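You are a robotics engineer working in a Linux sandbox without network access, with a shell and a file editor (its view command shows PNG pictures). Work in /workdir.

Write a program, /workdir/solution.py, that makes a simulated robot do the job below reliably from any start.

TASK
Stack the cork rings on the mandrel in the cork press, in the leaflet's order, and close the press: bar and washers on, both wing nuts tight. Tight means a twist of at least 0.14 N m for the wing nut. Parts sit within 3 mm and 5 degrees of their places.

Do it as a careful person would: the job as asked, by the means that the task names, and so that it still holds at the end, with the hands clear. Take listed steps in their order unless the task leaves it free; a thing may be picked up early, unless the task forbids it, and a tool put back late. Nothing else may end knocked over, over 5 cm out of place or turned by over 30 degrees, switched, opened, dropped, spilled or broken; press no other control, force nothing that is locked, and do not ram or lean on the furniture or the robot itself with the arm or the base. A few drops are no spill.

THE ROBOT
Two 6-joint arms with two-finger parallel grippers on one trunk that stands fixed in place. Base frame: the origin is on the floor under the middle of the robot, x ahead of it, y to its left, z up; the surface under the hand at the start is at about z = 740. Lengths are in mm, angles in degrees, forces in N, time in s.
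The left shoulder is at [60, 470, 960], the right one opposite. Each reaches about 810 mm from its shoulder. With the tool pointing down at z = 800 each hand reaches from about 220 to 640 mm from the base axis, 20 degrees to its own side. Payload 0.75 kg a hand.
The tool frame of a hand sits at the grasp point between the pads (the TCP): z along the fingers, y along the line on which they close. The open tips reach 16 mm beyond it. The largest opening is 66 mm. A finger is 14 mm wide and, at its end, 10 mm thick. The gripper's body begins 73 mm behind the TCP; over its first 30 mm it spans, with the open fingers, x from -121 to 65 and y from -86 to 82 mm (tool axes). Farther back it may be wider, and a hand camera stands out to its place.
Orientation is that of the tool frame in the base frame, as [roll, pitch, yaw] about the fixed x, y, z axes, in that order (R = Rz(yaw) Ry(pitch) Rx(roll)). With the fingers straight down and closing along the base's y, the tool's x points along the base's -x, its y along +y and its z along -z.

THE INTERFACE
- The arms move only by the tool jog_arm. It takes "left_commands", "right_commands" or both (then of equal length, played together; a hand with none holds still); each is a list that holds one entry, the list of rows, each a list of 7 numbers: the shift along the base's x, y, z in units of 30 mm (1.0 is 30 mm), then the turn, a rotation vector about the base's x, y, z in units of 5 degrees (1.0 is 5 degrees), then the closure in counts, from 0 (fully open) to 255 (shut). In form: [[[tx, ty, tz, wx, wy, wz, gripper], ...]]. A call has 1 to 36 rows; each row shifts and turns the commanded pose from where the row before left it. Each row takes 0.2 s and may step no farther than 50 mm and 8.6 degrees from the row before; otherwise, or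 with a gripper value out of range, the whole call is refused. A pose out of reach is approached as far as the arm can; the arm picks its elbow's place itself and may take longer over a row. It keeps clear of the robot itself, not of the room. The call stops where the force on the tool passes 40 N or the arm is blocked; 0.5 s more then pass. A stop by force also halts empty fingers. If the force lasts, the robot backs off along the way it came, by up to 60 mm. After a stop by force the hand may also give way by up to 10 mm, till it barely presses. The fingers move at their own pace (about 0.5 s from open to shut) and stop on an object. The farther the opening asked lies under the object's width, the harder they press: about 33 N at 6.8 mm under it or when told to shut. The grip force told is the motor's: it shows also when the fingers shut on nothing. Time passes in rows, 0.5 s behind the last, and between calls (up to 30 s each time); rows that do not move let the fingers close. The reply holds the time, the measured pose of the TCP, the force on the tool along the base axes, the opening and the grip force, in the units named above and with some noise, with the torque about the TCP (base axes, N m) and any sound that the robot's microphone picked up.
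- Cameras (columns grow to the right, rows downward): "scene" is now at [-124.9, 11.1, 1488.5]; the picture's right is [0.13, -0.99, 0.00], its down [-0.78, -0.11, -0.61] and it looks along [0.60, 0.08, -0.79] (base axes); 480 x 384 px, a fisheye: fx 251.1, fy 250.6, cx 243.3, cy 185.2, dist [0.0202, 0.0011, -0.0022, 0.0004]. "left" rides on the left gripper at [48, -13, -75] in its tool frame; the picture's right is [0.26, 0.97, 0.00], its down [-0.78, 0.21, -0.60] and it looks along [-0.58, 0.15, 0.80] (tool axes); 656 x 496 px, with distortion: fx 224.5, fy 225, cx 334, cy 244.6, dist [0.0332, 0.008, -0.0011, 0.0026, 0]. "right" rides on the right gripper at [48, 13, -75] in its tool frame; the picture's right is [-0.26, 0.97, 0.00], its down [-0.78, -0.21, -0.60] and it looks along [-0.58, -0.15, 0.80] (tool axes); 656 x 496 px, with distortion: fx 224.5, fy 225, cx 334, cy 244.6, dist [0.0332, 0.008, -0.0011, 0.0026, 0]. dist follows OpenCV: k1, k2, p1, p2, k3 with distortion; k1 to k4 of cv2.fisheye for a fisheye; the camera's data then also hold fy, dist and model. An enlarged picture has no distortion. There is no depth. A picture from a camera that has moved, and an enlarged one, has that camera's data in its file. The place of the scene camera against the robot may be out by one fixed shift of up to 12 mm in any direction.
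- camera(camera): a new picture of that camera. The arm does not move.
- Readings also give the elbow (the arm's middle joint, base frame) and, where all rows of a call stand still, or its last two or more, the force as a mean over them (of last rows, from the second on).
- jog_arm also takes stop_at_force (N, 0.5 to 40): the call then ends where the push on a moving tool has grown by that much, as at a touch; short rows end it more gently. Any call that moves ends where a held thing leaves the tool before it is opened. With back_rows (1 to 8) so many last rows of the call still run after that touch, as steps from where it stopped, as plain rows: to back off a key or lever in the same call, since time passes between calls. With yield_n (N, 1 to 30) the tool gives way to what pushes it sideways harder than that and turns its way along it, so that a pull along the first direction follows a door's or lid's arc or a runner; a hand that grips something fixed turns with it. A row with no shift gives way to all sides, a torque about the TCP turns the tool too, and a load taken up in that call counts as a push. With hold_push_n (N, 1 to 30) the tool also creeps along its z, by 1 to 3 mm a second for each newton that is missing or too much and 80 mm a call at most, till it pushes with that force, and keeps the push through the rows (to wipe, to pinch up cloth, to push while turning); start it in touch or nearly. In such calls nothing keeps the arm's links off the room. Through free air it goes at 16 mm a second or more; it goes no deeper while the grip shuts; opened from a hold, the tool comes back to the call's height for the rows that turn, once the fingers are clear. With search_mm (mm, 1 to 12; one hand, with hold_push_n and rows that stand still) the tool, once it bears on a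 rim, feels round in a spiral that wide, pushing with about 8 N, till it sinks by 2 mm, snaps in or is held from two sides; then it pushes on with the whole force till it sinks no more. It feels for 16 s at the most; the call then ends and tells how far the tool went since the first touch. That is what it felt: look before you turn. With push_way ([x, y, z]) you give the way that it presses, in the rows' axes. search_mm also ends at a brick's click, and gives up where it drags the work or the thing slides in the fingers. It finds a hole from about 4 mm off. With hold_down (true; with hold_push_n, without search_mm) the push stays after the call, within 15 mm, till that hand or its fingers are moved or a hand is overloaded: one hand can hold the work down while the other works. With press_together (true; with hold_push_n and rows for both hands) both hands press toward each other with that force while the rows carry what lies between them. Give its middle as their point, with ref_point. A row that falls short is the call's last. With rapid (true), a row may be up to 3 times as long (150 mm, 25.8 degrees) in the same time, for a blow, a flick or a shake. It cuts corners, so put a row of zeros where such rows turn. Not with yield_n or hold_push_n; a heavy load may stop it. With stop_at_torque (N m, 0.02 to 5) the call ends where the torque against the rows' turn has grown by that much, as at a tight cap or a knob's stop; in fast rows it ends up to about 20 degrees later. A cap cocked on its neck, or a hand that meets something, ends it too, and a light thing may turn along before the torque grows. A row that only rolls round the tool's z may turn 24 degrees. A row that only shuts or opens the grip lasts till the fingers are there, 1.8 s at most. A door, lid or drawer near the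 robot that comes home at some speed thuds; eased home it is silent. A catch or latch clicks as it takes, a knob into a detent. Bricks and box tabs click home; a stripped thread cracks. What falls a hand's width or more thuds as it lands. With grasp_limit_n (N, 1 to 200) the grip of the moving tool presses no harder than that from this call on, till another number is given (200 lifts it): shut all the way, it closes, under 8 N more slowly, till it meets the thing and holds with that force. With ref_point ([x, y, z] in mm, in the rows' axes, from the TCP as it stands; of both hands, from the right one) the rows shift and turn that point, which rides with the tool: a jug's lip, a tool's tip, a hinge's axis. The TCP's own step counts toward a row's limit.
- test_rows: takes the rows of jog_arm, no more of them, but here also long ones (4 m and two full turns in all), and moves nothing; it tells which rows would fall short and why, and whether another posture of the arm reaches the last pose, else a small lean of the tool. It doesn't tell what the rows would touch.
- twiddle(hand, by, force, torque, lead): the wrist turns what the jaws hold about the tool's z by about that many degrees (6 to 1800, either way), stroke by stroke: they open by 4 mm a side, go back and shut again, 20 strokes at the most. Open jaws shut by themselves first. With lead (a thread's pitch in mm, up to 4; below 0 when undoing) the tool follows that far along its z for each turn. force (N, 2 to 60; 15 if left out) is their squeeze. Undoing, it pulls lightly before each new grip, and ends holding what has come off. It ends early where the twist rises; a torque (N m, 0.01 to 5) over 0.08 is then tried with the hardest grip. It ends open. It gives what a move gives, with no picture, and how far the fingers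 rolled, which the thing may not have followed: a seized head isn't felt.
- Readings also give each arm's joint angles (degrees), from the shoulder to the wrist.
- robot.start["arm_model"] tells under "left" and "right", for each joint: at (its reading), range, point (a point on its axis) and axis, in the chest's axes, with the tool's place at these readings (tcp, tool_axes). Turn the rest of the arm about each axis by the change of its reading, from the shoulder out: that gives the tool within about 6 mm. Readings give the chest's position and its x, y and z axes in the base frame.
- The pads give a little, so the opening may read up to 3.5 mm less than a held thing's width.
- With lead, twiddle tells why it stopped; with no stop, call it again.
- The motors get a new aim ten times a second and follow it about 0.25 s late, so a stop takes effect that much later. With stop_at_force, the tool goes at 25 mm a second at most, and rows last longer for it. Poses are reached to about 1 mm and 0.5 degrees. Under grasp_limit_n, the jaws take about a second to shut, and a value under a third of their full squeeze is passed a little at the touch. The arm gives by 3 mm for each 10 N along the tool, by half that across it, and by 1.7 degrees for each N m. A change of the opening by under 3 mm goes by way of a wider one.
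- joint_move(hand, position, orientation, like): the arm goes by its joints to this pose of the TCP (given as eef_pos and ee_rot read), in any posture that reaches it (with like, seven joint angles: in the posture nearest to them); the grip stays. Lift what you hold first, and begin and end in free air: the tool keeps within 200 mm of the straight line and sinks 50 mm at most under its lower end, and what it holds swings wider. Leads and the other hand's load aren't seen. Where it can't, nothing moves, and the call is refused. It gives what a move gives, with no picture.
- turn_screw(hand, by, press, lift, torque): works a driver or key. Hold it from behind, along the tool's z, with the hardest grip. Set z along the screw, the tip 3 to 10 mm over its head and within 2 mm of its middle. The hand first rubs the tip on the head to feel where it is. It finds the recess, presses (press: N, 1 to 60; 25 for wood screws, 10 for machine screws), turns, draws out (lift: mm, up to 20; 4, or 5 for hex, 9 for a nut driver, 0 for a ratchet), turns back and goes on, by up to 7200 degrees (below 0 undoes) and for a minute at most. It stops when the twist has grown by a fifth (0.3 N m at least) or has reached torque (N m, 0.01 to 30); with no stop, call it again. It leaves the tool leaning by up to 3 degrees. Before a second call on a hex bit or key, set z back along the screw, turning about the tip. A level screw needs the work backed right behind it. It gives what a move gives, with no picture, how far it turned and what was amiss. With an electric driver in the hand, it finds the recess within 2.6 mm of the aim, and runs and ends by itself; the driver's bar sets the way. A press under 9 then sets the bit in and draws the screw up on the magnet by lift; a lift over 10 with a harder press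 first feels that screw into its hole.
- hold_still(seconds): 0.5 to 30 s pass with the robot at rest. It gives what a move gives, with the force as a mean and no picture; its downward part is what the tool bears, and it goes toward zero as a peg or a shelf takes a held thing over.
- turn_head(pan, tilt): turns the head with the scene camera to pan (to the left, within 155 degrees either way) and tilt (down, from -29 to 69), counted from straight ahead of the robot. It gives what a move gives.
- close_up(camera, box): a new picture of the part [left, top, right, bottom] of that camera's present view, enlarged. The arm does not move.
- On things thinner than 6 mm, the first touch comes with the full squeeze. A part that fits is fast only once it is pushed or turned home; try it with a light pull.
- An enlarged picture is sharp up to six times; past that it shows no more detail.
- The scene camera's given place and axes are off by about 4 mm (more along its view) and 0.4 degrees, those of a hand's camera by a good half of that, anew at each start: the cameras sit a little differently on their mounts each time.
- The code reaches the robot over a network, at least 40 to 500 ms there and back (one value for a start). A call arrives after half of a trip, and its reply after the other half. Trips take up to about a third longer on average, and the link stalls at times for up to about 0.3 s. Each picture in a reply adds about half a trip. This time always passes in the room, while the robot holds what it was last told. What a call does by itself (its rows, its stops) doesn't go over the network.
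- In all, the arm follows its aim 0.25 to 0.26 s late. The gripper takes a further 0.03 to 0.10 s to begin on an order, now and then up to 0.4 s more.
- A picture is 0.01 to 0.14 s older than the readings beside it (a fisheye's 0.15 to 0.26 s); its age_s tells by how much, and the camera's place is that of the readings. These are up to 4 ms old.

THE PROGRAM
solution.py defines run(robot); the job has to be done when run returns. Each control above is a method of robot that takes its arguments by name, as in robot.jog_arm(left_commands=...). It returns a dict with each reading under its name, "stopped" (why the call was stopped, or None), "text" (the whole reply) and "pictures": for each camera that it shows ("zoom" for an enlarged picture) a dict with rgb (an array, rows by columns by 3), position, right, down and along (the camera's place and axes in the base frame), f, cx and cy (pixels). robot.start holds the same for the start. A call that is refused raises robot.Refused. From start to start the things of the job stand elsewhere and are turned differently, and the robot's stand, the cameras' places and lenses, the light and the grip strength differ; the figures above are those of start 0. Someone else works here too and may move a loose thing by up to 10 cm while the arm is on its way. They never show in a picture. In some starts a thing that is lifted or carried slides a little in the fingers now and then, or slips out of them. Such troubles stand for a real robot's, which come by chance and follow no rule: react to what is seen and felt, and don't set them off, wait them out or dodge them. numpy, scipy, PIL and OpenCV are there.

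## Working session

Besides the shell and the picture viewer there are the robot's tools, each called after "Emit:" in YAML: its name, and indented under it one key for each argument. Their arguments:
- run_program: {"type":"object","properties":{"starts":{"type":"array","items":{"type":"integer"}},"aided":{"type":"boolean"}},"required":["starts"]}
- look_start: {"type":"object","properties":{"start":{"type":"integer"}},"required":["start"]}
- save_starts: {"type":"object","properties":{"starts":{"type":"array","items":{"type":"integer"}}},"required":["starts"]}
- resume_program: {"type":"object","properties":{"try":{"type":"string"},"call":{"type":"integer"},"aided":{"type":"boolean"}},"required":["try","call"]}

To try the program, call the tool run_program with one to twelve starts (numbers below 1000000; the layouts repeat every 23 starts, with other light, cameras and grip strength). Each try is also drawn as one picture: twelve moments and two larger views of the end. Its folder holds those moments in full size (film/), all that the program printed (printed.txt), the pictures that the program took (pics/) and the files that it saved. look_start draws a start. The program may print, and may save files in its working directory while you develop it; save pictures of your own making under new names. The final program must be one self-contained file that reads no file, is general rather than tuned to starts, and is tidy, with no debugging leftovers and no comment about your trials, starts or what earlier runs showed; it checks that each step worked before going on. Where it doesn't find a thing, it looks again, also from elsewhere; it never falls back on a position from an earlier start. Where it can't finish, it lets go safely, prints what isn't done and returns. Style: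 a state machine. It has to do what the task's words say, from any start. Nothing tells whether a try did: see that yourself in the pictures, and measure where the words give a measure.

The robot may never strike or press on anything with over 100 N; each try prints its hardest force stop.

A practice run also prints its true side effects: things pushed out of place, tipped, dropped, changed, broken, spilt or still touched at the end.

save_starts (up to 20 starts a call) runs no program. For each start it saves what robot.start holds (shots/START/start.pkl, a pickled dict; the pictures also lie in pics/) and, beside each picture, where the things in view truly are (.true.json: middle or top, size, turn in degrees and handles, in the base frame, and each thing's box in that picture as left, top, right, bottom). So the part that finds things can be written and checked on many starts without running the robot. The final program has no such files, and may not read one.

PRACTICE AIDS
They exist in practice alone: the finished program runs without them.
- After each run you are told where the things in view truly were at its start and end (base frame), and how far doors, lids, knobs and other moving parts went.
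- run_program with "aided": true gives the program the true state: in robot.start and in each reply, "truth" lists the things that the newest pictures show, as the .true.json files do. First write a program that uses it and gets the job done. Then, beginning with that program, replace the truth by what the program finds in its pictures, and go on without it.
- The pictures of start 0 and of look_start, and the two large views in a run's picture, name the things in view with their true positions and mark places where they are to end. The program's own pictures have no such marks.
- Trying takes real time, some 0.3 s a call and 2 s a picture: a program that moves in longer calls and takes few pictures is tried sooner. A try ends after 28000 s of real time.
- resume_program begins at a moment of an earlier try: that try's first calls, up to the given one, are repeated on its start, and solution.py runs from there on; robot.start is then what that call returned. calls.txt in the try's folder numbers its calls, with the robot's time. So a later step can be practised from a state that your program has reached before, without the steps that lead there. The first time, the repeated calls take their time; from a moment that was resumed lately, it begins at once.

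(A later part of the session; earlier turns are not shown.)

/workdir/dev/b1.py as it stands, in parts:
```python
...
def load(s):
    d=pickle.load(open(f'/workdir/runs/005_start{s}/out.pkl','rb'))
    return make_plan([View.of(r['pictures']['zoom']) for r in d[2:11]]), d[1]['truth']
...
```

```bash
cd /workdir; cat src/g_plan.py
```

```text
# ---------------------------------------------------------------------------------------------
# Choosing how to take a part, how to set it down and where to look from.
# ---------------------------------------------------------------------------------------------

CORNER = np.array([8.5, 0, TIP])   # the fingertips' corner on the camera's side
ALL_ROUND = tuple(range(0, 360, 10))


@dataclass(frozen=True)
class Hold:
    """A way to hold a part."""
    kind: str
    tilt: float               # of the fingers from the part's axis
    price: float              # what speaks against it
    width: float
    height: float             # of the fingertips' corner over the part's underside
    turns: tuple = ALL_ROUND  # about the part's axis
    aside: float = 0          # how far from the axis, toward the wrist
    firm: bool = True         # whether it will do for fitting the part

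    def grip(self, turn=None, higher=0):
        """The tool's pose in the part's frame."""
        lift, axes, size = self.height + higher, pointing(0, self.tilt), HEIGHT[self.kind]
        behind = min(-5 * axes[0, 0], 0.35 * abs(size - lift) / math.tan(math.radians(max(self.tilt, 1))))
        return (frame(axes=rot_z(self.turns[0] if turn is None else turn))
                @ frame([-behind - self.aside, 0, lift - size / 2] - axes @ CORNER, axes))

    def levels(self, part):
        """What it costs to take the part so much higher up than the hold says."""
        if part.kind == "mandrel" and part.tilt > 45:
            return {}
        return {-2.5: 0, 0: 0.5} if part.kind == "washer" and part.tilt > 6 else LEVELS[part.kind]

    def grounded(self, higher):
        """Whether the fingertips then have to touch what the part lies on."""
        return self.height + higher == 0

    def skews(self, part):
        """By how much the shutting fingers may turn the part."""
        return (0, -15, 15, -30, 30, -42, 42) if part.kind == "nut" and self.width < 20 and part.tilt < 10 else (0,)


class Pinch(Hold):
    """A nut that lies on its side, held by the tips of its wings; the tilt is from the vertical."""

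    def grip(self, turn=None, higher=0):
        return (frame(9.55 * UP, ON_SIDE["nut"][:3, :3].T @ pointing(turn, self.tilt))
                @ frame([-np.interp(self.tilt, (-15, 15), (PAD_X[0] + 1.7, PAD_X[1] - 1.7)), 0, 3.3 - TIP]))

    def levels(self, part):
        return {0: 0}


class Scoop(Hold):
    """The mandrel taken as it lies, with the lowest corner of the fingertips level with its lowest line."""

    def grip(self, turn=None, higher=0):
        axes, corner = pointing(0, self.tilt), np.array([PAD_X[self.tilt > 90], 0, TIP])
        return (frame(axes=rot_z(self.turns[0] if turn is None else turn))
                @ frame([ROD - higher, 0, self.height - HEIGHT[self.kind] / 2] - axes @ corner, axes))

    def levels(self, part):
        return {-4: 0, 0: 0.3} if part.tilt > 45 else {}

    def grounded(self, higher):
        return higher == 0


def holds(kind, prices, *more, way=Hold):
    return [way(kind, tilt, price, *more) for tilt, price in prices.items()]


RING_TILTS = {0: 0.2, 15: 0, 25: 0, 34: 0.1, 43: 0.4, 49: 0.8, 58: 1.5}
HOLDS = {
    "mandrel": (holds("mandrel", {25: 0.2, 35: 0, 43: 0, 55: 0.2, 62: 0.4, 70: 0.6}, 6.3, 50)
                + holds("mandrel", {55: 1, 62: 1, 70: 1}, 6.3, 110, ALL_ROUND, 0, False)
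                + holds("mandrel", {55: 1.4, 62: 1.1, 70: 1, 76: 1.1}, 6.3, 54, (180,), way=Scoop)
                + holds("mandrel", dict.fromkeys(range(60, 121, 15), 1.5), 6.3, 88, (180,), 0, False, way=Scoop)),
    "bar": (holds("bar", {0: 0, 12: 0, 24: 0.1, 34: 0.3, 43: 0.7}, 30, 3, (-90, 90))
            + holds("bar", {12: 0.9, 24: 0.9, 34: 1.0, 43: 1.4}, 30, 3, (-90, 90), 25)
            + holds("bar", {0: 1.5, 15: 1.5, 30: 1.5, 43: 1.8}, 30, 3, (-90, 90), 55, False)
            + holds("bar", {0: 1.5, 15: 1.5, 30: 1.5}, 30, 3, (-90, 90), -55, False)),
    "washer": holds("washer", {0: 0, 10: 0.1, 20: 0.4, 30: 1.0, 40: 2.0}, 23.8, 0),
    "nut": (holds("nut", {0: 0, 10: 0.1, 20: 0.3, 30: 0.8, 40: 1.3, 49: 2}, 14.8, 1.2, (0, 180))
            + holds("nut", {0: 1.2, 15: 1.2, 30: 1.2, 43: 1.5}, 3.4, 9.5, (0, 180), 10, False)
            + holds("nut", {0: 1.5, 15: 1.5, 30: 1.5, 43: 1.8}, 37.4, 9, (-90, 90), 0, False)),
    **{kind: holds(kind, RING_TILTS, 31.7, 2 if HEIGHT[kind] > 10 else 0.7) for kind in RINGS}}
# Pinches in which a nut can be set upright, and those in which it can only be laid down another way round.
RIGHTING = (holds("nut", {78: 0, 65: 0, 50: 0.3, 46: 0.8}, 37.4, 0, (90,), 0, False, way=Pinch)
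            + holds("nut", {-68: 0.2, -57: 0.2, -42: 0.5, -38: 0.9}, 37.4, 0, (-90,), 0, False, way=Pinch))
SHIFTING = holds("nut", dict.fromkeys((-20, 0, 20, 40), 0), 37.4, 0, (-90, 90), 0, False, way=Pinch)
LEVELS = {"mandrel": {0: 0}, "washer": {0: 0}, "nut": {0: 0, 3: 0.5}, "bar": {0: 0, 3: 0.5, 6.5: 1.1},
          **{kind: {0: 0, 3: 0.5, 6.5: 1.3} if HEIGHT[kind] > 10 else {0: 0, 1.5: 0.4, 3: 1} for kind in RINGS}}
ON_SIDE = {"nut": frame(8.6 * UP, rot([120, 0, 0])), "mandrel": frame(ROD * UP, rot_y(90))}


@dataclass(frozen=True, eq=False)
class Seat:
    """Where a part is to be put, and how far above that it meets its rod or hole, if any."""
    pose: np.ndarray
    depth: float = 0
    turns: tuple = ALL_ROUND

    def at(self, height, turn=0):
        return self.pose @ frame(height * UP, rot_z(turn))

    def moved(self, motion):
        return Seat(motion @ self.pose, self.depth, self.turns)


@dataclass(frozen=True, eq=False)
class Carry:
    """Taking a part to its seat in the press or, failing that, to a handier spot on the table."""
    arm: Arm
    part: Thing
    hold: Hold
    grip: np.ndarray   # the tool's pose in the part's frame, as it is held
    skew: float        # by how much the shutting fingers turn the part
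    opening: float
    grounded: bool     # whether the fingertips have to touch what the part lies on
    seat: Seat = None

    @property
    def key(self):
        return self.arm.side, self.hold

    def tool(self, part):
        return part.pose @ frame(axes=rot_z(self.skew)) @ self.grip

    def room(self, part, obstacles):
        """How much room the open fingers have as they close in on the part; none if they'd miss the ground."""
        if self.grounded and obstacles.finger_room(self.tool(part), self.opening) > 4:
            return -1
        return min(obstacles.finger_room(approach(part.kind, self.tool(part), share), self.opening, floor=False)
                   for share in (0, 0.3))


@dataclass(frozen=True, eq=False)
class Drag:
    """Drawing a part along the table with the shut fingertips pressed on it, best with a corner in its bore."""
    arm: Arm
    part: Thing
    axes: np.ndarray
    aside: np.ndarray   # where the part is pressed, from the middle of its top
    shift: np.ndarray = None
    key, opening = "drag", 0

    @property
    def point(self):
        """The lowest point of the shut fingertips."""
        return np.array([np.interp(-self.axes[2, 0], (-0.12, 0.12), PAD_X),
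                         np.interp(-self.axes[2, 1], (-0.12, 0.12), (-PAD_THICKNESS, PAD_THICKNESS)), TIP])

    def tool(self, part):
        return frame(apply(part.pose, HEIGHT[part.kind] / 2 * UP) + self.aside - self.axes @ self.point, self.axes)

    def end(self, tool):
        """Where the drag takes the hand from that pose; it turns along with the arm."""
        start = apply(tool, self.point)
        outward = start - shoulder(self.arm.side)
        turn = heading(outward + self.shift) - heading(outward)
        return frame(start + self.shift, rot_z(turn)) @ shifted(tool, -start)


def backed(tool, distance):
    return tool @ frame(-distance * UP)


def approach(kind, tool, share=1):
    """The tool's pose before it closes in on a part."""
    if kind == "mandrel":
        return backed(tool, 45 * share)
    return shifted(tool, 35 * share * unit(UP - tool[2, 1] * tool[:3, 1]))


def finger_cost(room):
    return np.inf if room < 0.5 else 2 * np.exp(-room / 2.5)


def body_cost(room):
    return np.inf if room < 4 else 4 * np.exp(-room / 7)


def cheapest(options, extra=lambda option: 0):
    """The best of (cost, option) pairs, once the dear extra cost is added: (cost, option)."""
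    best = (np.inf, None)
    for cost, option in sorted(options, key=itemgetter(0)):
        if cost >= best[0]:
            break
        best = min(best, (cost + extra(option), option), key=itemgetter(0))
    return best


def best_posture(arm, options, extra):
    """The best of (price, tool pose, option) triples, with the arm's strain and the extra cost: (cost, option)."""
    def rest(item):
        least, tool, option = item
        cost = effort(arm.side, arm.calibration.joints(tool, 1)) - least
        return cost + extra(tool, option) if cost < np.inf else cost

    cost, item = cheapest([(price + least, (least, tool, option)) for price, tool, option in options
                           for least in [strain(solve(arm.side, tool), 7)]], rest)
    return cost, item and item[2]


def plan_pick(arm, part, hold, obstacles):
    """The best way for this arm to take the part in that hold: (cost, grasp)."""
    if span(part.place, shoulder(arm.side)) > 830:
        return np.inf, None
    grasps = {}

    def extra(tool, choice):
        turn, skew = choice
        start = approach(part.kind, tool)
        cost = body_cost(min(obstacles.body_room(arm.side, pose) for pose in (tool, start)))
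        if cost + effort(arm.side, arm.calibration.joints(start, 1)) == np.inf:
            return np.inf
        width = max(hold.width, 30 * math.sin(math.radians(abs(skew))) + 4 * bool(skew))
        more, grasps[choice] = cheapest(
            [(price + 0.2 * (7 - play), Carry(arm, part, hold, hold.grip(turn, higher), skew, width + 2 * play,
                                              hold.grounded(higher)))
             for higher, price in hold.levels(part).items() for play in (7, 4, 2.5)],
            lambda grasp: finger_cost(grasp.room(part, obstacles)))
        return cost + more

    options = [((skew / 36) ** 2, part.pose @ hold.grip(turn + skew), (turn, skew))
               for turn in hold.turns for skew in hold.skews(part)]
    cost, choice = best_posture(arm, [option for option in options if option[1][2, 2] < -0.3], extra)
    return cost, grasps.get(choice)


def released(width):
    """The fingers' opening when they have let go of a part of that width."""
    return width + (11 if width > 25 else 16)


def descent(side, hold, grip, seat, turn, obstacles):
    """How near to its seat the hand can bring the part, and what that costs: (cost, height)."""
    best, crowding = (np.inf, None), 0
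    for height in np.linspace(seat.depth, 0, math.ceil(seat.depth / 12) + 1):
        tool = seat.at(height, turn) @ grip
        room = obstacles.finger_room(tool, released(hold.width), floor=False) - 3 * (hold.kind in RINGS)
        crowding = max(crowding, finger_cost(room) + body_cost(obstacles.body_room(side, tool)))
        cost = crowding + effort(side, solve(side, tool)) / 4
        if cost == np.inf:
            break
        if height == 0 or hold.kind in RINGS and height < seat.depth:
            best = min(best, (cost + (height / 80) ** 2, height))
    return best


def plan_place(arm, hold, grip, seat, obstacles):
    """The best turn about its axis with which to bring the part to its seat: (cost, turn)."""
    above = seat.depth + 20 * bool(seat.depth)
    return best_posture(arm, [(0, seat.at(above, turn) @ grip, turn) for turn in seat.turns],
                        lambda _, turn: descent(arm.side, hold, grip, seat, turn, obstacles)[0])


def laid(kind, grip, spot):
    """The grip as it counts for laying a part on a spot: if the hand is too low, the part drops the last bit."""
    if kind == "mandrel":
        grip = frame(axes=rot_z(-heading(grip[:3, 2]))) @ grip
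    excess = angle_between(grip[:3, 2], -UP) - (48 if grip[2, 0] < 0 else 38)
    leaning = excess > 3 and spot.pose[2, 2] > 0.5
    lean = frame(axes=rot(leaning * excess * unit(np.cross(grip[:3, 2], -UP))))
    solids = Thing(kind, spot.pose @ lean).solids + fingers(spot.pose @ lean @ grip, 0)
    return shifted(lean @ grip, (TABLE - min(solid.low[2] for solid in solids)) * spot.pose[2, :3])


def hand_cost(arm, tool, opening, obstacles):
    return finger_cost(obstacles.finger_room(tool, opening)) + body_cost(obstacles.body_room(arm.side, tool))


def plan_hook(arm, part, obstacles):
    """The best way for this arm to press its fingertips on the part: (cost, drag)."""
    wings = Obstacles(part.solids[1:])

    def crowding(tool, _):
        cost = hand_cost(arm, tool, 0, obstacles)
        if cost == np.inf or any(wings.distance(solid, 1) < -1 for solid in fingers(tool, 0)):
            return np.inf
        return max(cost, hand_cost(arm, shifted(tool, 35 * UP), 0, obstacles))

    outward = heading(part.place - shoulder(arm.side))
    stances = [pointing(outward + azimuth, tilt) @ rot_z(roll) for azimuth in range(-90, 91, 10)
               for tilt in (*range(0, 53, 4), 60, 68, 76) for roll in range(-105, 106, 15)]
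    for asides in ([0 * UP], circle(8, 0 * UP, 6)[:, 0])[:1 + (part.kind == "washer")]:
        drags = [Drag(arm, part, axes, aside) for axes in stances for aside in asides]
        cost, drag = best_posture(arm, [(np.exp(-np.abs(drag.axes[2, :2]).min() / 0.15), drag.tool(part), drag)
                                        for drag in drags], crowding)
        if drag:
            break
    return cost, drag


def plan_look(arm, point, distance, obstacles):
    """The best tool pose from which to see a point that far ahead of the fingers: (cost, pose)."""
    around = point + circle(12, 4 * UP, 6)[:, 0]

    def extra(pose, _):
        eye = (pose @ arm.calibration.mount)[:3, 3]
        hidden = np.any([solid.hides(eye, around) for solid in obstacles.solids if solid.high[2] > TABLE + 20], 0)
        return body_cost(min(obstacles.room(arm.side, pose, WIDEST, 40)) - 10) + 6 * hidden.mean()

    poses = [backed(frame(point, pointing(azimuth, tilt)), distance)
             for azimuth in ALL_ROUND[::3] for tilt in (0, 15, 30, 45)]
    return best_posture(arm, [(1 + pose[2, 2], pose, pose) for pose in poses], extra)


def on_side(part):
    return part.kind == "nut" and part.tilt > 60


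def variants(part):
    """The frames in which a part may be taken: a round one with its y level, a lying one from either end."""
    if part.kind == "bar":
        poses = [max((part.pose @ frame(axes=rot_y(turn)) for turn in (0, 180)), key=lambda pose: pose[2, 2])]
    elif part.kind == "nut":
        poses = [part.pose @ frame(axes=rot_z(180 * (on_side(part) and part.pose[2, 1] < 0)))]
    else:
        poses = [part.pose @ frame(axes=rot_y(turn)) for turn in (0, 180)[:1 + (part.tilt > 60)]]
        poses = [pose @ frame(axes=rot_z(heading(pose[2, :2]))) for pose in poses]
    return [Thing(part.kind, pose, part.score) for pose in poses]


# ---------------------------------------------------------------------------------------------
# What is known of the table and of the things on it, and the moves that this allows.
# ---------------------------------------------------------------------------------------------

ORDER = ("mandrel", "burl", "burl", "red", "plain", "plain", "plain", "green", "plain", "plain", "plain",
         "red", "burl", "bar", "washer", "washer", "nut", "nut")
ROD_TOP = BLOCK_TOP - HOLE_DEPTH + HEIGHT["mandrel"]
RELAY_PRICE, DRAG_PRICE = 1.0, 2.0


class Bench:
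    def __init__(self, outline, fixtures, loose):
        self.outline, self.fixtures, self.loose, self.placed = outline, fixtures, loose, []
        self.press = fixtures[0]
        left, right = max(outline[:, 1].max(), 660), min(outline[:, 1].min(), -660)
        self.walls = [block((-200, 900), ys, (TABLE, 1500)) for ys in ((right - 200, right), (left, left + 200))]
        self.failures = Counter()   # of each kind of move, since the last part was fitted
        self.phantoms = []          # parts that weren't there when the hand came for them
        self.unsure = []            # a part that was let go of in the press and hasn't been seen there yet

    @property
    def things(self):
        return self.fixtures + self.placed + self.unsure + self.loose

    @property
    def kind(self):
        return ORDER[len(self.placed)]

    @property
    def candidates(self):
        return [part for part in self.loose if part.kind == self.kind]

    @property
    def missing(self):
        return lacking(ORDER, self.placed + self.loose)

    def others(self, part):
        return [thing for thing in self.things if span(thing.place, part.place) > 0.01]

    def forget(self, part):
        self.loose = [thing for thing in self.loose if span(thing.place, part.place) > 0.01]

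    def note(self, part):
        """Take in a part that a hand has seen, set down on what is under it; gives it as noted."""
        self.loose = [thing for thing in self.loose if span(thing.place, part.place) > 15]
        pose = part.pose if part.tilt > 4 else frame(part.place, swing(part.pose[:3, 2], UP) @ part.pose[:3, :3])
        self.loose.append(rested(Thing(part.kind, pose, part.score), part.place + UP, solids_of(self.things), 3, 3))
        return self.loose[-1]

    def disproved(self, part):
        return sum(t.kind == part.kind and span(t.place, part.place) < 6 for t in self.phantoms) > (part.score > 0.7)

    def update(self, found):
        """Take in a new survey; of the parts that it doesn't show, keep as many as are lacking."""
        old, self.loose = self.loose, [part for part in found if not self.disproved(part)]
        for part in old:
            if part.kind in self.missing and all(span(part.place, thing.place) > 15 for thing in self.loose):
                self.loose.append(part)

    def flat(self, kind, point):
        """A part lying flat under that point."""
        return rested(Thing(kind, frame([*point[:2], TABLE + 12])), np.r_[point[:2], 2000], solids_of(self.fixtures))

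    def likely_places(self, hints):
        """Where to look for missing parts: at the hints, in the scene camera's blind spots, then all round."""
        board = next((thing for thing in self.fixtures if thing.kind == "parts board"), self.press)
        stand = apply(board.pose, STAND)
        first = [*hints[:1], *apply(self.press.pose, [[55, -50, 0], [55, 50, 0]]), stand + 35 * unit(stand * [1, 1, 0]),
                 *hints[1:4]]
        middle = (board.place + first[0]) / 2
        return ([np.r_[point[:2], TABLE + 4] for point in first]
                + sorted((point + 4 * UP for point in self.grid(45, 10)
                          if min(span(point, shoulder(side)) for side in SIDES) < 740), key=lambda p: span(p, middle)))

    def obstacles(self, but=None):
        return Obstacles(solids_of(self.others(but) if but else self.things) + self.walls)

    def inside(self, point):
        """How far that point is from the table's edges."""
        return cv2.pointPolygonTest(np.float32(self.outline[:, :2]), (float(point[0]), float(point[1])), True)

    def grid(self, step, border):
        points = [np.array([x, y, TABLE]) for x in range(260, 720, step) for y in range(-750, 751, step)]
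        return [point for point in points if self.inside(point) > border]

    def seats(self):
        """Where the next part may go."""
        kind = self.kind
        level = BLOCK_TOP + sum(HEIGHT[thing.kind] for thing in self.placed if thing.kind in (*RINGS, "bar"))
        level += {"mandrel": -HOLE_DEPTH, "nut": HEIGHT["washer"]}.get(kind, 0)
        mouth = BLOCK_TOP if kind == "mandrel" else ROD_TOP if kind in RINGS else STUD_TOP
        poses = [self.press.pose @ frame([0, y, level + HEIGHT[kind] / 2]) for y in (-STUD_Y, STUD_Y)]
        if kind not in ("washer", "nut"):
            poses = [self.press.pose @ frame((level + HEIGHT[kind] / 2) * UP)]
        elif self.placed[-1].kind == kind:
            poses = [max(poses, key=lambda pose: span(pose[:3, 3], self.placed[-1].place))]
        return [Seat(pose, mouth - level, (0, 180) if kind == "bar" else ALL_ROUND) for pose in poses]

    def spots(self, kind, arm, lying=False):
        """Free spots on the table for a part, upright or on its side, from the handiest for this arm on."""
        obstacles, spots, lying = self.obstacles(), [], lying or kind == "mandrel"
        rest = ON_SIDE[kind] if lying else frame(HEIGHT[kind] / 2 * UP)
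        period, ahead, turns = {"mandrel": (180, 0, (0,)), "nut": (360, 90, (0,)) if lying else (180, 0, (0, 180)),
                                "bar": (180, 90, (0, 180))}.get(kind, (1, 0, ALL_ROUND))
        for point in self.grid(30, 50):
            way = point - shoulder(arm.side)
            distance = np.hypot(*way[:2])
            for yaw in range(0, 360 if lying else period, 30) if distance < 640 else ():
                pose = frame(point, rot_z(yaw)) @ rest
                room = obstacles.gap(Thing(kind, shifted(pose, UP)).solids[0], 50, floor=False)
                if room > (30 if kind == "nut" else 15):
                    spots.append((((distance - 500) / 120) ** 2 + abs(point[1]) / 200 + (50 - room) / 20
                                  + (wrap(heading(way) - yaw - ahead, period) / 60) ** 2, Seat(pose, 0, turns)))
        return [seat for _, seat in sorted(spots, key=itemgetter(0))]

    def price(self, arm, hold):
        return hold.price + 1.5 * max(self.failures[arm.side, hold], 0) ** 1.5

    def servings(self, arms):
        """What it costs each arm to bring the next part to each seat in each hold: (cost, (arm, hold, seat))."""
        obstacles = self.obstacles()
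        options = [(self.price(arm, hold) + plan_place(arm, hold, hold.grip(), seat, obstacles)[0], (arm, hold, seat))
                   for arm in arms for hold in HOLDS[self.kind] if hold.firm for seat in self.seats()]
        return [option for option in options if option[0] < np.inf]

    def grasps(self, arms, part, ways=None):
        """The best grasp for each arm and each way to hold the part: (cost, grasp)."""
        obstacles, ways = self.obstacles(part), ways or (RIGHTING if on_side(part) else HOLDS[part.kind])
        return [(cost + self.price(arm, hold), grasp) for arm in arms for hold in ways
                for variant in variants(part) for cost, grasp in [plan_pick(arm, variant, hold, obstacles)] if grasp]

    def direct(self, parts, servings):
        """The cheapest way to bring one of the parts straight to the press: (cost, carry)."""
        carries = {}

        def extra(option):
            part, (arm, hold, seat) = option
            cost, grasp = plan_pick(arm, part, hold, self.obstacles(part))
            carries[option] = grasp and replace(grasp, seat=seat)
            return cost

        parts = [variant for part in parts for variant in variants(part)]
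        cost, option = cheapest([(cost, (part, serving)) for cost, serving in servings for part in parts], extra)
        return cost, carries.get(option)

    def relay(self, grasps, spots, onward):
        """The cheapest way to carry a part, in one of the grasps, to one of the spots: (cost, carry)."""
        carries = []

        def laying(grasp):
            grip = laid(grasp.part.kind, grasp.grip, spot)
            return plan_place(grasp.arm, grasp.hold, grip, spot, self.obstacles(grasp.part))[0]

        for rank, spot in enumerate(spots[:300] if grasps else ()):
            if rank > 5 and cheapest(carries)[1]:
                break
            cost, grasp = cheapest(grasps, laying)
            if grasp:
                cost += RELAY_PRICE + onward(Thing(grasp.part.kind, spot.pose))
                carries.append((cost, replace(grasp, seat=spot)))
        return cheapest(carries)

    def turn_about(self, arms, nut):
        """The cheapest way to lay a nut, still on its side, so that it can be set upright: (cost, carry)."""
        grasps = self.grasps(arms, nut, SHIFTING)
        spots = self.spots("nut", cheapest(grasps)[1].arm, True) if grasps else []
        cost, carry = self.relay(grasps, spots, lambda moved: cheapest(self.grasps(arms, moved))[0])
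        return cost + RELAY_PRICE + 4, carry

    def drags(self, hook, obstacles):
        """The drags from that hook that keep clear of the obstacles: in each direction the longest, and a few more."""
        arm, part = hook.arm, hook.part
        for way in range(0, 360, 15):
            clear = []
            for length in range(10, 151, 10):
                drag = replace(hook, shift=length * rot_z(way)[:, 0])
                tool, moved = drag.end(hook.tool(part)), Thing(part.kind, shifted(part.pose, drag.shift + UP / 2))
                if (effort(arm.side, arm.calibration.joints(tool, 1)) + hand_cost(arm, tool, 0, obstacles) == np.inf
                        or obstacles.gap(moved.solids[0], 5, floor=False) < min(length / 10 - 2, 4)
                        or self.inside(moved.place) < 40):
                    break
                clear.append(drag)
            yield from clear[:0:-4]

    def drag(self, arms, part):
        """The cheapest way to draw a part to where it can be taken, or at least into the open: (cost, drag)."""
        obstacles, options = self.obstacles(part), []
        for arm in arms if part.kind not in ("mandrel", "bar") and part.tilt < 42 else ():
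            cost, hook = plan_hook(arm, part, obstacles)
            if hook:
                options += [(cost + np.linalg.norm(drag.shift) / 150, drag) for drag in self.drags(hook, obstacles)]

        def onward(drag):
            moved = self.flat(part.kind, part.place + drag.shift)
            gain = span(moved.place, self.press.place) - span(part.place, self.press.place)
            ways = [(hold.price, (arm, hold)) for arm in arms for hold in HOLDS[part.kind]]
            return min(12 - gain / 30, cheapest(ways, lambda way: plan_pick(way[0], moved, way[1], obstacles)[0])[0])

        cost, drag = cheapest(options, onward)
        return cost + DRAG_PRICE + 8 * (part.kind == "nut") + self.failures[Drag.key], drag

    def next_move(self, arms, busy):
        """The best Carry or Drag for the part whose turn it is, or None; the busy arm is preferred."""
        parts = self.candidates
        servings = [(cost + 0.3 * (serving[0] is not busy), serving) for cost, serving in self.servings(arms)]
        if not servings:
            return None
        least, (server, _, _) = cheapest(servings)
        moves = [self.direct(parts, servings)]
        if cheapest(moves)[0] > least + 2:
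            grasps = [grasp for part in parts for grasp in self.grasps(arms, part)]
            spots = self.spots(self.kind, server)
            moves.append(self.relay(grasps, spots, lambda part: self.direct([part], servings)[0]))
        for part in parts:
            if cheapest(moves)[0] > least + 5:
                cost, move = (self.turn_about if on_side(part) else self.drag)(arms, part)
                moves.append((cost + least, move))
        log('move', self.kind, cheapest(moves)[0], np.array([m[0] for m in moves]), least)
        return cheapest(moves)[1]
```

```bash
cd /workdir; cat src/h_hand.py; cat dev/t6.py; cat dev/k3.py
```

```text
# ---------------------------------------------------------------------------------------------
# Close work, guided by the hand's own camera.
# ---------------------------------------------------------------------------------------------

PAD = np.array([3.5, 0, 14.0])   # the middle between the fingertips
HOVER = 18
EXTENT = {"mandrel": 22, "bar": 85, "nut": 22, "washer": 15, **dict.fromkeys(RINGS, 20)}
SURE = {**dict.fromkeys(EXTENT, 0.42), "nut": 0.33}   # the score from which a close-up counts as showing a part
ROCKING = {"washer": 5}   # how far the loose bar may lift or lower a part that lies on its end


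def underside(thing):
    return apply(thing.pose, -HEIGHT[thing.kind] / 2 * UP)


def sight(arm, part, reach, solids):
    """What a close-up shows of a part that is expected within reach mm."""
    if part.kind == "mandrel" and part.tilt < 20:
        view = arm.look([part.place - 65 * UP], EXTENT[part.kind] + reach)
        found = best_match(view, "stand", [frame(part.place)], reach, [4, 4, 1, 0.2, 0.2, 0], ())[1]
    elif part.kind == "mandrel":
        view = arm.look([underside(part), part.place], 10 + reach)
        found = best_match(view, "mandrel", [part.pose], reach, [4, 4, 1, 1, 1, 2], solids)[1]
        found = rested(found, view.eye, solids, 3, 3)
    else:
        view = arm.look([part.place], EXTENT[part.kind] + reach)
        found = best_match(view, part.kind, [part.pose], reach, [4, 4, 2, 3, 3, 6], solids)[1]
        if found.score < SURE[part.kind] + 0.15 and part.kind != "bar":
            other = recognise(view, part.kind, part.place, reach + 4, solids)
            found = other if other.score > found.score + 0.05 else found
    pose = found.pose
    if part.kind not in ("bar", "nut"):
        pose = frame(found.place, swing(part.pose[:3, 2], found.pose[:3, 2]) @ part.pose[:3, :3])
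    log('sight', part.kind, found.score, difference(pose, part.pose), found.place, found.tilt)
    shot(view, [found], 'sight')
    return Thing(part.kind, pose, found.score)


def inspect(arm, view):
    """Refit the part in the fingers to a picture from the hand."""
    held, blinds = arm.held, fingers(arm.pose, arm.opening, False)
    view.blinds, pad = blinds, arm.pose @ frame(PAD)

    def turned(x):
        return pad @ nudged(np.eye(4), x) @ inverse(pad) @ held.pose

    if held.kind == "mandrel":
        def place(x):
            return [turned(np.r_[0, x[1], 0, x[2:], 0]) @ frame((x[0] + slid) * UP)]

        best = Thing(held.kind, held.pose, -1)
        for slid in (0, -3, 3, -6, -9, 6, -12, -15):
            fit = snap([(view, held.shape)], place, [2, 0.4, 1, 0.3], (14, 9, 6, 4, 3, 2))
            best = max(best, Thing(held.kind, place(fit.x)[0], fit.score), key=lambda thing: thing.score)
            if best.score > 0.8:
                break
    else:
        sigma = [2, 2, 2, 4, 4, 3]
        best = best_match(view, held.kind, [held.pose], 4, sigma, ())[1]
        if best.score < 0.55:
            guesses = [turned([0, 0, 0, 0, pivot, 0]) for pivot in range(-48, 49, 8)]
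            best = max(best, best_match(view, held.kind, guesses, 8, sigma, ())[1], key=lambda thing: thing.score)
    log('inspect', best.score, difference(inverse(arm.pose) @ best.pose, arm.load.pose), arm.opening)
    if best.score > 0.3:
        arm.load = Thing(held.kind, inverse(arm.pose) @ best.pose, best.score)
    view.blinds = blinds + arm.held.solids
    return best.score > 0.3


def find_mouth(view, kind, expected):
    """The hole, or the top of the rod or stud, that a part of this kind has to meet."""
    if kind == "mandrel":
        shape, reach, sigma = SHAPES["hole"], 3, [0.3, 0.3, 0.3, 0, 0, 0]
    elif kind in RINGS:
        shape, reach, sigma = SHAPES["rod top"], 7, [2, 2, 0.05, 1, 1, 0]
    else:
        shape, reach, sigma = SHAPES["stud top"], 2, [1, 1, 0.05, 0.1, 0.1, 0]
    pose = frame(view.hit(view.project(slide(view, shape, frame(expected), reach)[1][:3, 3]), expected[2]))
    fit, pose = fit_pose([view], shape, pose, sigma, (6, 4, 3, 2))
    log('mouth', fit.score, fit.count, pose[:3, 3] - expected)
    return pose[:3, 3] if fit.score > 0.3 and span(pose[:3, 3], expected) < 8 else expected


def enter(arm, mouth, axes, depth, push):
    """Ease the held part's underside down through the mouth by depth mm; tells whether it went in."""
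    foot, stalled = underside(arm.load), 0
    arc = arm.fall(foot) / -arm.fall(foot)[2]
    arm.glide(frame(mouth - 7 * arc + HEIGHT[arm.load.kind] / 2 * UP, axes) @ inverse(arm.load.pose), 6)
    log('  near', underside(arm.held) - mouth, arm.bearing)
    for step in range(12):
        offset = underside(arm.held) - mouth
        height, miss = offset[2], np.linalg.norm(offset + offset[2] * arc)
        if height < -depth or not arm.holding or arm.stopped or stalled > 18 or arm.bearing > (push if stalled else 8):
            break
        if height < -1.5:
            aim = max(height - 6, -depth - 4) * UP
        elif height > 5.5 or height > 2 and miss > 0.8 and step < 4:
            aim = -3 * arc
        else:
            aim = (4 - min(height, 0)) * arc
        arm.sink(np.r_[aim - offset, rotvec(axes @ arm.held.pose[:3, :3].T)], foot)
        reached = (underside(arm.held) - mouth)[2]
        stalled = max(stalled + reached - aim[2] - (height - reached), 0) if reached < 2 else 0
        log('  sink', aim[2], '->', underside(arm.held) - mouth, 'miss', (underside(arm.held) - mouth + reached * arc)[:2], arm.bearing, stalled)
    return arm.holding and (underside(arm.held) - mouth)[2] < -depth


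def learn_from_touch(arm, mouth):
    """The mandrel's foot rests beside its hole, so a picture tells just where it is in the hand."""
    view = arm.look([mouth], 22)
    if inspect(arm, view):
        foot = view.hit(view.project(underside(arm.held)), mouth[2])
        log('touch', foot - underside(arm.held), foot - mouth)
        shot(view, [arm.held], 'touch')
        if 1.2 < span(foot, mouth) < 15:
            foot, old, axis = apply(inverse(arm.pose), foot), underside(arm.load), arm.load.pose[:3, 2]
            new = unit(old + axis * ((PAD - old) @ axis) - foot)
            arm.load = Thing("mandrel", frame(foot + HEIGHT["mandrel"] / 2 * new,
                                              swing(axis, new) @ arm.load.pose[:3, :3]))


def start_thread(arm):
    """Turn the held nut a little on its stud; tells whether it then withstands a light pull."""
    foot = underside(arm.load)
    for _ in range(3):
        arm.sink(np.array([0, 0, -1.0, 0, 0, -11]), foot)
    height = underside(arm.held)[2]
    lift = np.eye(6)[1] * (arm.slack[1] + 2.4)
    arm.follow([arm.q - share * lift + np.eye(6)[1] * arm.slack[1] for share in (0.5, 1)], touch=True)
    rise = underside(arm.held)[2] - height
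    log('pull', rise, arm.bearing, arm.slack)
    return arm.holding and rise < 4.5


def sight_fitted(arm, part, solids):
    """What a close-up shows of a part in the press; a nut may be turned any way."""
    if part.kind == "nut":
        view = arm.look([part.place], 30)
        guesses = [part.pose @ frame(axes=rot_z(yaw)) for yaw in range(0, 180, 10)]
        found = best_match(view, "nut", guesses, 4, [2, 2, 2, 2, 2, 8], (), 6)[1]
    else:
        view = arm.look([underside(part) + HOLE_DEPTH * (part.kind == "mandrel") * UP], EXTENT[part.kind] + 15)
        rocking = ROCKING.get(part.kind, 0)
        guesses = [shifted(part.pose, z * UP) for z in sorted({0, -rocking, rocking})]
        found = best_match(view, part.kind, guesses, 5, [2, 2, 2, 2 + rocking, 2, 3], solids)[1]
    log('fitted', part.kind, found.score, found.place - part.place, found.place[2], found.tilt, wrap(heading(found.pose[:3, 0]), 180))
    shot(view, [found], 'fitted')
    return found


# ---------------------------------------------------------------------------------------------
# Turning a wing nut: the half-open fingers stand astride its wings, like a fork, and the wrist rolls.
# ---------------------------------------------------------------------------------------------

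FORK_SHUT, FORK_OPEN = 20, 46   # the fingers' openings astride the wings and clear of them
BACKLASH = 44                   # how far the fork rolls before it meets the wings
STROKE_END = 120                # the wrist's roll at the end of a stroke


def fork_pose(nut, axes, roll=0):
    """The tool's pose with the fingertips on either side of the nut's wings."""
    return frame(nut.place + 2.5 * UP, axes @ rot_z(roll)) @ frame(-TIP * UP)


def plan_fork(arm, nut, obstacles):
    """The best axes for this arm's hand to turn the nut with: (cost, axes)."""
    def crowding(_, axes):
        return max(body_cost(obstacles.body_room(arm.side, fork_pose(nut, axes, roll))) for roll in range(-90, 121, 30))

    stances = [((tilt / 20) ** 2, pointing(heading(nut.place - shoulder(arm.side)), tilt)) for tilt in range(0, 36, 3)]
    return best_posture(arm, [(price, backed(fork_pose(nut, axes), 15), axes) for price, axes in stances], crowding)


def straddle(arm, nut, axes):
    """Set the fork astride the nut's wings; gives the wrist's roll at which it will meet them, or None."""
    def along_wings():
        return arm.q[5] + heading(nut.pose[:3, 0] @ arm.pose[:3, :3])

    def miss():
        return apply(arm.pose, TIP * UP) - apply(fork_pose(nut, axes), TIP * UP)

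    wings = wrap(along_wings() + 30, 180) - 30
    arm.roll(max(wings, -100) - arm.q[5])
    if np.hypot(*miss()[:2]) > 1.8 or abs(miss()[2]) > 2.5:
        arm.settle(fork_pose(nut, axes, heading(arm.pose[:3, 0] @ axes)), TIP * UP, 0.8, 1.2)
        arm.relax()
    log('fork', wings, arm.q, miss(), arm.bearing)
    if np.linalg.norm(miss()) > 5 or arm.stopped or not arm.grip(FORK_SHUT) or arm.opening > FORK_SHUT + 3:
        return None
    return wings + BACKLASH


def wind(arm, contact, most):
    """Roll the fork on from before its contact, step by step, till the twist is that great; gives the twist."""
    arm.roll(contact - 12 - arm.q[5], 12)
    twist = 0
    while arm.q[5] < STROKE_END and twist < most:
        step = 2 if twist > 0.36 else 4 if twist > 0.13 or arm.q[5] < contact + 14 else 12
        if not arm.roll(step, 4):
            break
        twist = -arm.torque @ arm.pose[:3, 2]
        log('  twist', arm.q[5], twist, wrap(solve(arm.side, arm.aim) - arm.q)[5], arm.opening)
    return twist


import random
def rel(arm,part,tag):
    view=arm.look([part.place],17)
    f=best_match(view,'washer',[part.pose],4,[3,3,2,1.5,1.5,6],())[1]; shot(view,[f],tag)
    P=arm.pose; c=apply(P,[8.3,0,16]); fw=unit(-P[:3,0]*[1,1,0]); sd=np.cross(UP,fw)
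    top=apply(f.pose,[0,0,1.0]); hit=view.hit(view.project(top),c[2]+2)
    return f,np.array([(hit-c)@fw,(hit-c)@sd,(top-c)@fw,(top-c)[2]-2,f.tilt,f.score])
class TJob(Job):
    n=0; want='washer'; ready=False
    def choose(self):
        b=self.bench; self.efforts=0; b.failures.clear()
        if time.time()-T0>1150: return State.FINISH
        parts=[p for p in b.loose if p.kind=='washer' and p.tilt<5]
        if not parts: return State.FINISH
        ways=[(c,g) for p in parts for c,g in b.grasps(self.arms,p) if c-g.hold.price<2.5]
        if not ways: return State.FINISH
        mine=[g for g in ways if g[1].arm is self.arm]
        c,move=random.choice(mine or ways); arm=move.arm; self.move=move
        arm.grip(move.opening); self.go(arm,approach('washer',move.tool(move.part))); self.register()
        b.forget(move.part); part=sight(arm,move.part,12,solids_of(b.things))
        require(part.score>.4,'lost',State.SEARCH)
        arm.glide(approach('washer',move.tool(part),.25))
        for k in range(4):
            part=sight(arm,part,8,solids_of(b.things)); require(part.score>.4,'lost',State.SEARCH)
            part=Thing('washer',frame(part.place,swing(part.pose[:3,2],UP)@part.pose[:3,:3]))
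            tool=move.tool(part); off=random.uniform(-3.5,3.5); keep=random.choice([0,1]); lim=random.choice([6,12])
            tool=shifted(tool,off*unit(-tool[:3,0]*[1,1,0]))
            arm.settle(shifted(tool,2*UP),PAD,.8,2); arm.set_down(tool,PAD,True); b0=arm.bearing; z0=arm.pose[2,3]
            if not keep: arm.relax()
            z1=arm.pose[2,3]; f,m=rel(arm,part,'down'); roll=np.degrees(arm.pose[2,1]); b1=arm.bearing
            arm.closure=255; arm.jog([np.zeros(6)]*8,grasp_limit_n=lim); o1=arm.opening; z2=arm.pose[2,3]; o2=-1; m2=np.zeros(6)
            if keep: arm.relax()
            if o1>20:
                here=arm.pose; arm.glide(shifted(here,7*UP),3)
                arm.jog([np.array([s*6.,s*4,0,0,0,0]) for s in (1,1,-1,-1,-1,-1,1,1)*3]); o2=arm.opening
                if o2>20: m2=rel(arm,Thing('washer',arm.pose@inverse(here)@f.pose),'up')[1]
                arm.glide(shifted(here,1.5*UP),3)
            log('RES',arm.side,move.hold.tilt,'keep',keep,'lim',lim,'off',off,'b',b0,b1,'dz',z1-z0,z2-z0,'roll',roll,'m',m,'o',o1,o2,'m2',m2)
            arm.grip(move.opening); arm.glide(approach('washer',move.tool(part),.3))
        part=sight(arm,part,10,solids_of(b.things)); require(part.score>.4,'lost',State.SEARCH); b.note(part)
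        return State.CHOOSE
    def sweep(self): return State.CHOOSE
def run(robot):
    CUR['limit'] = 1400
    robot = CUR['robot'] = Tap(robot); job = TJob(robot)
    try: job.run()
    except Exception: log(traceback.format_exc()); print('CRASH')
    print('.')
Job.undone=lambda s:''
import re,glob,sys,numpy as np
R=[]
for f in sorted(glob.glob(f'/workdir/runs/{sys.argv[1]}_*/log.txt')):
    for l in open(f):
        if 'RES' in l:
            v=[float(x) for x in re.findall(r'-?\d+\.?\d*(?:e-?\d+)?',l.split('RES')[1].replace('m2','mm'))]
            R.append([int(re.search(r'start(\d+)',f)[1]),int(l.split()[0][1:]),'left' in l]+v)
R=np.array(R); np.save('/tmp/R.npy',R)
# 3 tilt 4 keep 5 lim 6 off 7 b0 8 b1 9,10 dz 11 roll 12-17 m 18 o1 19 o2 20-25 m2
for t in sorted(set(R[:,3])):
    X=R[R[:,3]==t]; X=X[np.argsort(X[:,12])]
    print('tilt',t,len(X),'zfit',X[:,15].mean().round(2),X[:,15].std().round(2),'s+off',(X[:,12]+X[:,6]).mean().round(2),(X[:,12]+X[:,6]).std().round(2))
    for k in (0,1): print('  keep',k,' '.join(f"{x[12]:.1f}{'+' if x[19]>20 else 's' if x[18]>20 else 'X'}" for x in X if x[4]==k))
```

```bash
cd /workdir/dev; python3 k3.py 037; python3 - <<'E'
import numpy as np
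np.set_printoptions(precision=1,suppress=True,linewidth=220)
R=np.load('/tmp/R.npy')
print(len(R))
bad=R[(R[:,19]<20)]
print('start call left tilt keep lim off b0 b1 dz dz roll | s side ssize z tilt sc | o1 o2')
for r in bad: print(r[:20])
ok=R[R[:,19]>20]
for lim in (6,12):
  for k in (0,1):
    X=R[(R[:,5]==lim)&(R[:,4]==k)&(R[:,12]>1)]
    print(lim,k,len(X),(X[:,19]>20).mean())
E
grep -h -B1 -A1 "force" ../runs/037_*/log.txt | cut -c1-220 | head -40
```

```text
tilt 0.0 36 zfit -0.94 0.33 s+off 3.61 1.32
  keep 0 -2.4X 0.5+ 0.8X 1.0X 1.0+ 1.2+ 2.2+ 2.3+ 3.0+ 3.2+ 3.8+ 4.5+ 5.1+ 6.4+ 6.9+ 7.3+
  keep 1 -1.1s 0.9+ 1.9+ 2.2+ 2.2+ 2.7+ 2.8+ 2.9+ 2.9+ 3.0+ 3.8+ 4.0+ 4.2+ 5.4+ 6.0+ 6.2+ 6.6+ 7.0+ 7.9+ 8.2+
tilt 10.0 27 zfit -0.31 0.34 s+off 3.39 0.73
  keep 0 0.9+ 1.2+ 3.1+ 3.5+ 3.6+ 4.0+ 4.5+ 4.7+ 5.9+ 6.0+ 6.0+ 6.4+ 6.7+ 7.9+
  keep 1 0.2+ 1.2X 3.2+ 3.7+ 4.0s 4.2+ 4.2+ 4.4+ 4.6+ 4.7+ 4.8+ 5.8+ 6.4+
tilt 20.0 28 zfit 0.19 0.31 s+off 1.69 0.77
  keep 0 -1.1+ -0.7+ -0.4+ 2.1+ 3.3+ 3.5+ 3.5+ 3.6s 3.8+ 4.7+ 5.3+
  keep 1 -3.1X -2.6s -1.5s -1.2+ -1.2X -0.9+ -0.2+ 0.2+ 1.0+ 1.4+ 1.6+ 1.7+ 2.0+ 2.4+ 4.1+ 5.3+ 5.4+
tilt 30.0 13 zfit -0.02 1.21 s+off 0.92 1.73
  keep 0 -5.2X -1.1X -0.9+ -0.6+
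  keep 1 -6.3X -1.3+ -0.7X 0.2+ 2.0+ 2.1+ 2.9+ 2.9+ 3.6+
tilt 40.0 23 zfit 0.65 0.65 s+off 2.62 2.04
  keep 0 -4.4X -0.0X 0.1+ 0.1+ 0.8+ 3.7+ 4.7+ 4.8s 6.6X 9.0X
  keep 1 -2.2X -0.8s 0.0+ 1.9+ 1.9+ 3.2+ 3.3+ 3.3+ 4.7+ 5.1s 5.5+ 5.8+ 6.3+
127
start call left tilt keep lim off b0 b1 dz dz roll | s side ssize z tilt sc | o1 o2
[63.  79.   0.  40.   0.   6.  -3.1  8.   1.7  1.1  1.7 -0.2  4.8 -1.1  3.5  0.6  0.6  0.7 22.6 11.2]
[ 63.  388.    0.   20.    1.    6.    2.5   8.9   8.9   0.   -0.5  -0.7  -2.6  -0.5  -2.7   0.1   0.8   0.7  22.7  12.6]
[ 63.  398.    0.   20.    1.    6.    2.5  10.9  10.9   0.    0.4   0.1  -1.2   0.7  -1.4   0.2   1.1   0.7  12.1  -1. ]
[ 63.  429.    0.   20.    1.    6.    3.1   9.1   9.1   0.    0.   -0.2  -3.1  -1.5  -3.4   0.3   0.9   0.7   0.1  -1. ]
[ 71.  175.    0.    0.    0.    6.    3.   10.9   9.8  -0.5   3.1  -0.5   1.    2.5   1.5  -1.1   0.1   0.6   0.   -1. ]
[ 71.  349.    0.   30.    0.    6.    2.   15.7   3.5  -0.3   0.8   0.7  -1.1   1.8   1.9  -2.4   0.4   0.8   0.1  -1. ]
[ 71.  465.    0.   40.    0.   12.   -1.5   9.5   5.    0.7  -0.   -0.6   9.   -0.7   4.2   2.2   0.9   0.5   0.   -1. ]
[ 71.  490.    0.   40.    0.   12.    0.5   9.3   0.5   0.6   0.6  -0.8   6.6  -0.4   5.2   0.6   0.3   0.7   0.1  -1. ]
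[74.  65.   0.  40.   1.   6.  -2.5  8.8  8.8  0.   0.3 -0.2  5.1 -0.3  3.2  0.8  0.   0.8 34.2  0.5]
[ 74.  143.    0.   20.    1.    6.    3.3   8.8   8.8   0.   -0.6  -0.3  -1.5   1.9  -1.5  -0.    0.7   0.8  31.9  11.5]
[ 74.  201.    0.    0.    1.    6.    2.4   7.    7.    0.    0.3  -0.1  -1.1  -0.1  -0.7  -0.9   0.1   0.7  33.8   0.8]
[ 74.  330.    0.    0.    0.   12.    2.8  10.9   2.3   0.7   1.    0.9   0.8  -1.6   1.4  -1.3   0.2   0.7   0.   -1. ]
[ 74.  404.    0.   40.    1.    6.    3.3   8.9   8.9   0.    0.1  -0.1  -0.8   0.4  -2.7   0.9   0.1   0.8  22.9   0. ]
[ 74.  434.    0.   40.    0.   12.    3.    8.6   1.8   0.5   0.8  -0.1  -4.4   0.2  -2.6  -0.9   0.1   0.8   0.2  -1. ]
[ 74.  444.    0.   40.    1.   12.    2.6   7.6   7.6   0.   -1.1  -0.3  -2.2   1.5  -2.2  -0.    0.2   0.8   0.   -1. ]
[ 81.  108.    0.   40.    0.   12.   -2.1   8.6  -4.6   2.7   3.4  -0.1  -0.   -0.4   2.9  -1.3   0.2   0.8   0.   -1. ]
[ 81.  157.    0.   30.    1.   12.    3.    9.1   9.1   0.   -0.7   0.2  -0.7  -0.1  -1.8   0.8   0.2   0.8   0.   -1. ]
[ 81.  224.    0.    0.    0.   12.    2.    7.4  -3.    2.3   2.4   0.7  -2.4  -2.5  -1.3  -2.2   0.4   0.8   0.   -1. ]
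[ 81.  501.    0.   30.    1.    6.    3.4   8.1   8.1   0.   -0.7  -0.3  -6.3  -0.1  -2.6  -2.9   0.1   0.8   0.   -1. ]
[86.  80.   0.  10.   1.   6.  -1.6  9.4  9.4  0.   0.   0.1  4.   0.1  4.2 -0.3  1.   0.7 22.9  3.5]
[ 86.  111.    0.   10.    1.    6.    2.1   8.1   8.1   0.   -0.4  -0.1   1.2  -1.8   1.8  -0.7   0.5   0.6   0.   -1. ]
[ 86.  373.    0.   20.    0.    6.   -2.    7.2   1.4   0.1   0.3  -0.2   3.6  -1.4   3.8  -0.2   0.2   0.6  22.2  18.8]
[ 86.  516.    0.   30.    0.    6.    2.7   7.5   2.5  -0.3   1.1  -0.4  -5.2   1.5  -3.6  -1.1   0.3   0.8   0.   -1. ]
6 0 16 0.8125
6 1 29 0.896551724137931
12 0 23 0.9130434782608695
12 1 25 1.0
[204 408s] RES right 0 keep 0 lim 12 off 2.83 b 8.79 4.41 dz 0.3 -0.0 roll 0.09 m [ 0.46 -0.3   0.9  -0.99  0.5   0.72] o 22.8 22.8 m2 [ 0.35 -0.11  0.95 -1.33  1.63  0.58]
[205 410s]    ! jog_arm {'stopped': 'stopped in row 1 (right hand): the force on the tool passed its limit at 40 N (the readings are from after the stop); the commanded pose is now the measured one', 'stopped in row 1 (r
[207 411s] sight washer 0.74 [ 2.62  0.91  0.3  -0.11 -0.27 -0.  ] [ 357.55 -290.54  740.94] 0.29
--
[342 781s] sight washer 0.52 [ 3.46  0.59  0.12  0.1  -2.03 -0.  ] [415.78 -13.36 741.56] 2.03
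[345 798s]    ! jog_arm {'stopped': 'stopped in row 2 (right hand): the force on the tool passed its limit at 44 N (the readings are from after the stop); the commanded pose is now the measured one', 'stopped in row 2 (r
[346 800s]    down [-1.61 -2.31  2.26] 15.69
--
[143 307s] RES right 20 keep 1 lim 6 off 3.27 b 8.79 8.79 dz 0.0 -0.55 roll -0.31 m [-1.54  1.9  -1.5  -0.04  0.74  0.77] o 31.9 11.5 m2 [0. 0. 0. 0. 0. 0.]
[144 308s]    ! jog_arm {'stopped': 'stopped in row 1 (right hand): the force on the tool passed its limit at 40 N (the readings are from after the stop); the commanded pose is now the measured one', 'stopped in row 1 (r
[146 310s] sight washer 0.45 [-7.52 -8.42 -1.63 -1.39 -3.33  0.  ] [ 454.22 -502.6   739.38] 3.61
--
[163 351s] RES right 0 keep 1 lim 12 off -3.11 b 11.7 11.7 dz 0.0 -0.67 roll -0.05 m [ 6.95  0.75  7.43 -0.91  0.09  0.74] o 22.9 22.8 m2 [ 7.56 -0.08  8.02 -0.84  0.61  0.63]
[164 352s]    ! jog_arm {'stopped': 'stopped in row 1 (right hand): the force on the tool passed its limit at 40 N (the readings are from after the stop); the commanded pose is now the measured one', 'stopped in row 1 (r
[166 353s] sight washer 0.73 [ 1.09  2.43 -0.    0.04 -0.08 -0.  ] [ 457.13 -501.66  739.86] 0.09
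--
[240 478s] RES right 0 keep 0 lim 12 off -3.04 b 13.26 0.23 dz 0.32 0.32 roll -0.01 m [ 6.9   0.66  7.44 -1.02  0.16  0.73] o 22.5 22.5 m2 [ 6.57 -0.03  7.09 -0.97  0.33  0.62]
[241 479s]    ! jog_arm {'stopped': 'stopped in row 1 (right hand): the force on the tool passed its limit at 40 N (the readings are from after the stop); the commanded pose is now the measured one', 'stopped in row 1 (r
[243 480s] sight washer 0.74 [ 0.33  0.27 -0.01  0.07 -0.03 -0.  ] [ 457.3  -500.01  739.93] 0.08
--
[267 583s] RES right 0 keep 1 lim 6 off 1.64 b 14.28 14.28 dz 0.0 -0.26 roll -0.21 m [ 1.89  0.08  2.33 -0.93  0.22  0.77] o 35.0 22.9 m2 [ 1.16 -0.    1.64 -0.99  0.64  0.63]
[268 585s]    ! jog_arm {'stopped': 'stopped in row 1 (right hand): the force on the tool passed its limit at 40 N (the readings are from after the stop); the commanded pose is now the measured one', 'stopped in row 1 (r
[270 587s] sight washer 0.75 [ 0.79 -0.34  0.22 -0.23 -0.01  0.  ] [ 341.63 -464.85  740.68] 0.23
--
[305 659s] RES right 0 keep 0 lim 6 off -0.26 b 10.9 2.78 dz -0.0 0.22 roll 0.04 m [ 2.31 -0.11  2.75 -0.92  0.18  0.74] o 23.0 23.0 m2 [ 2.17 -0.05  2.66 -0.99  0.66  0.61]
[306 661s]    ! jog_arm {'stopped': 'stopped in row 1 (right hand): the force on the tool passed its limit at 40 N (the readings are from after the stop); the commanded pose is now the measured one', 'stopped in row 1 (r
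[308 662s] sight washer 0.75 [-0.75 -1.56  0.2  -0.24 -0.06 -0.  ] [ 347.03 -464.36  741.05] 0.24
--
[357 741s] RES right 20 keep 0 lim 12 off -1.74 b 8.8 -0.43 dz 0.08 -0.2 roll -0.04 m [ 3.3  -1.24  3.54 -0.23  0.05  0.61] o 22.7 22.7 m2 [ 3.44 -0.17  3.72 -0.28  0.44  0.55]
[358 742s]    ! jog_arm {'stopped': 'stopped in row 1 (right hand): the force on the tool passed its limit at 40 N (the readings are from after the stop); the commanded pose is now the measured one', 'stopped in row 1 (r
[360 744s] sight washer 0.66 [ 4.01  1.51 -0.17 -1.16 -0.18  0.  ] [ 402.43 -252.49  741.36] 1.17
```

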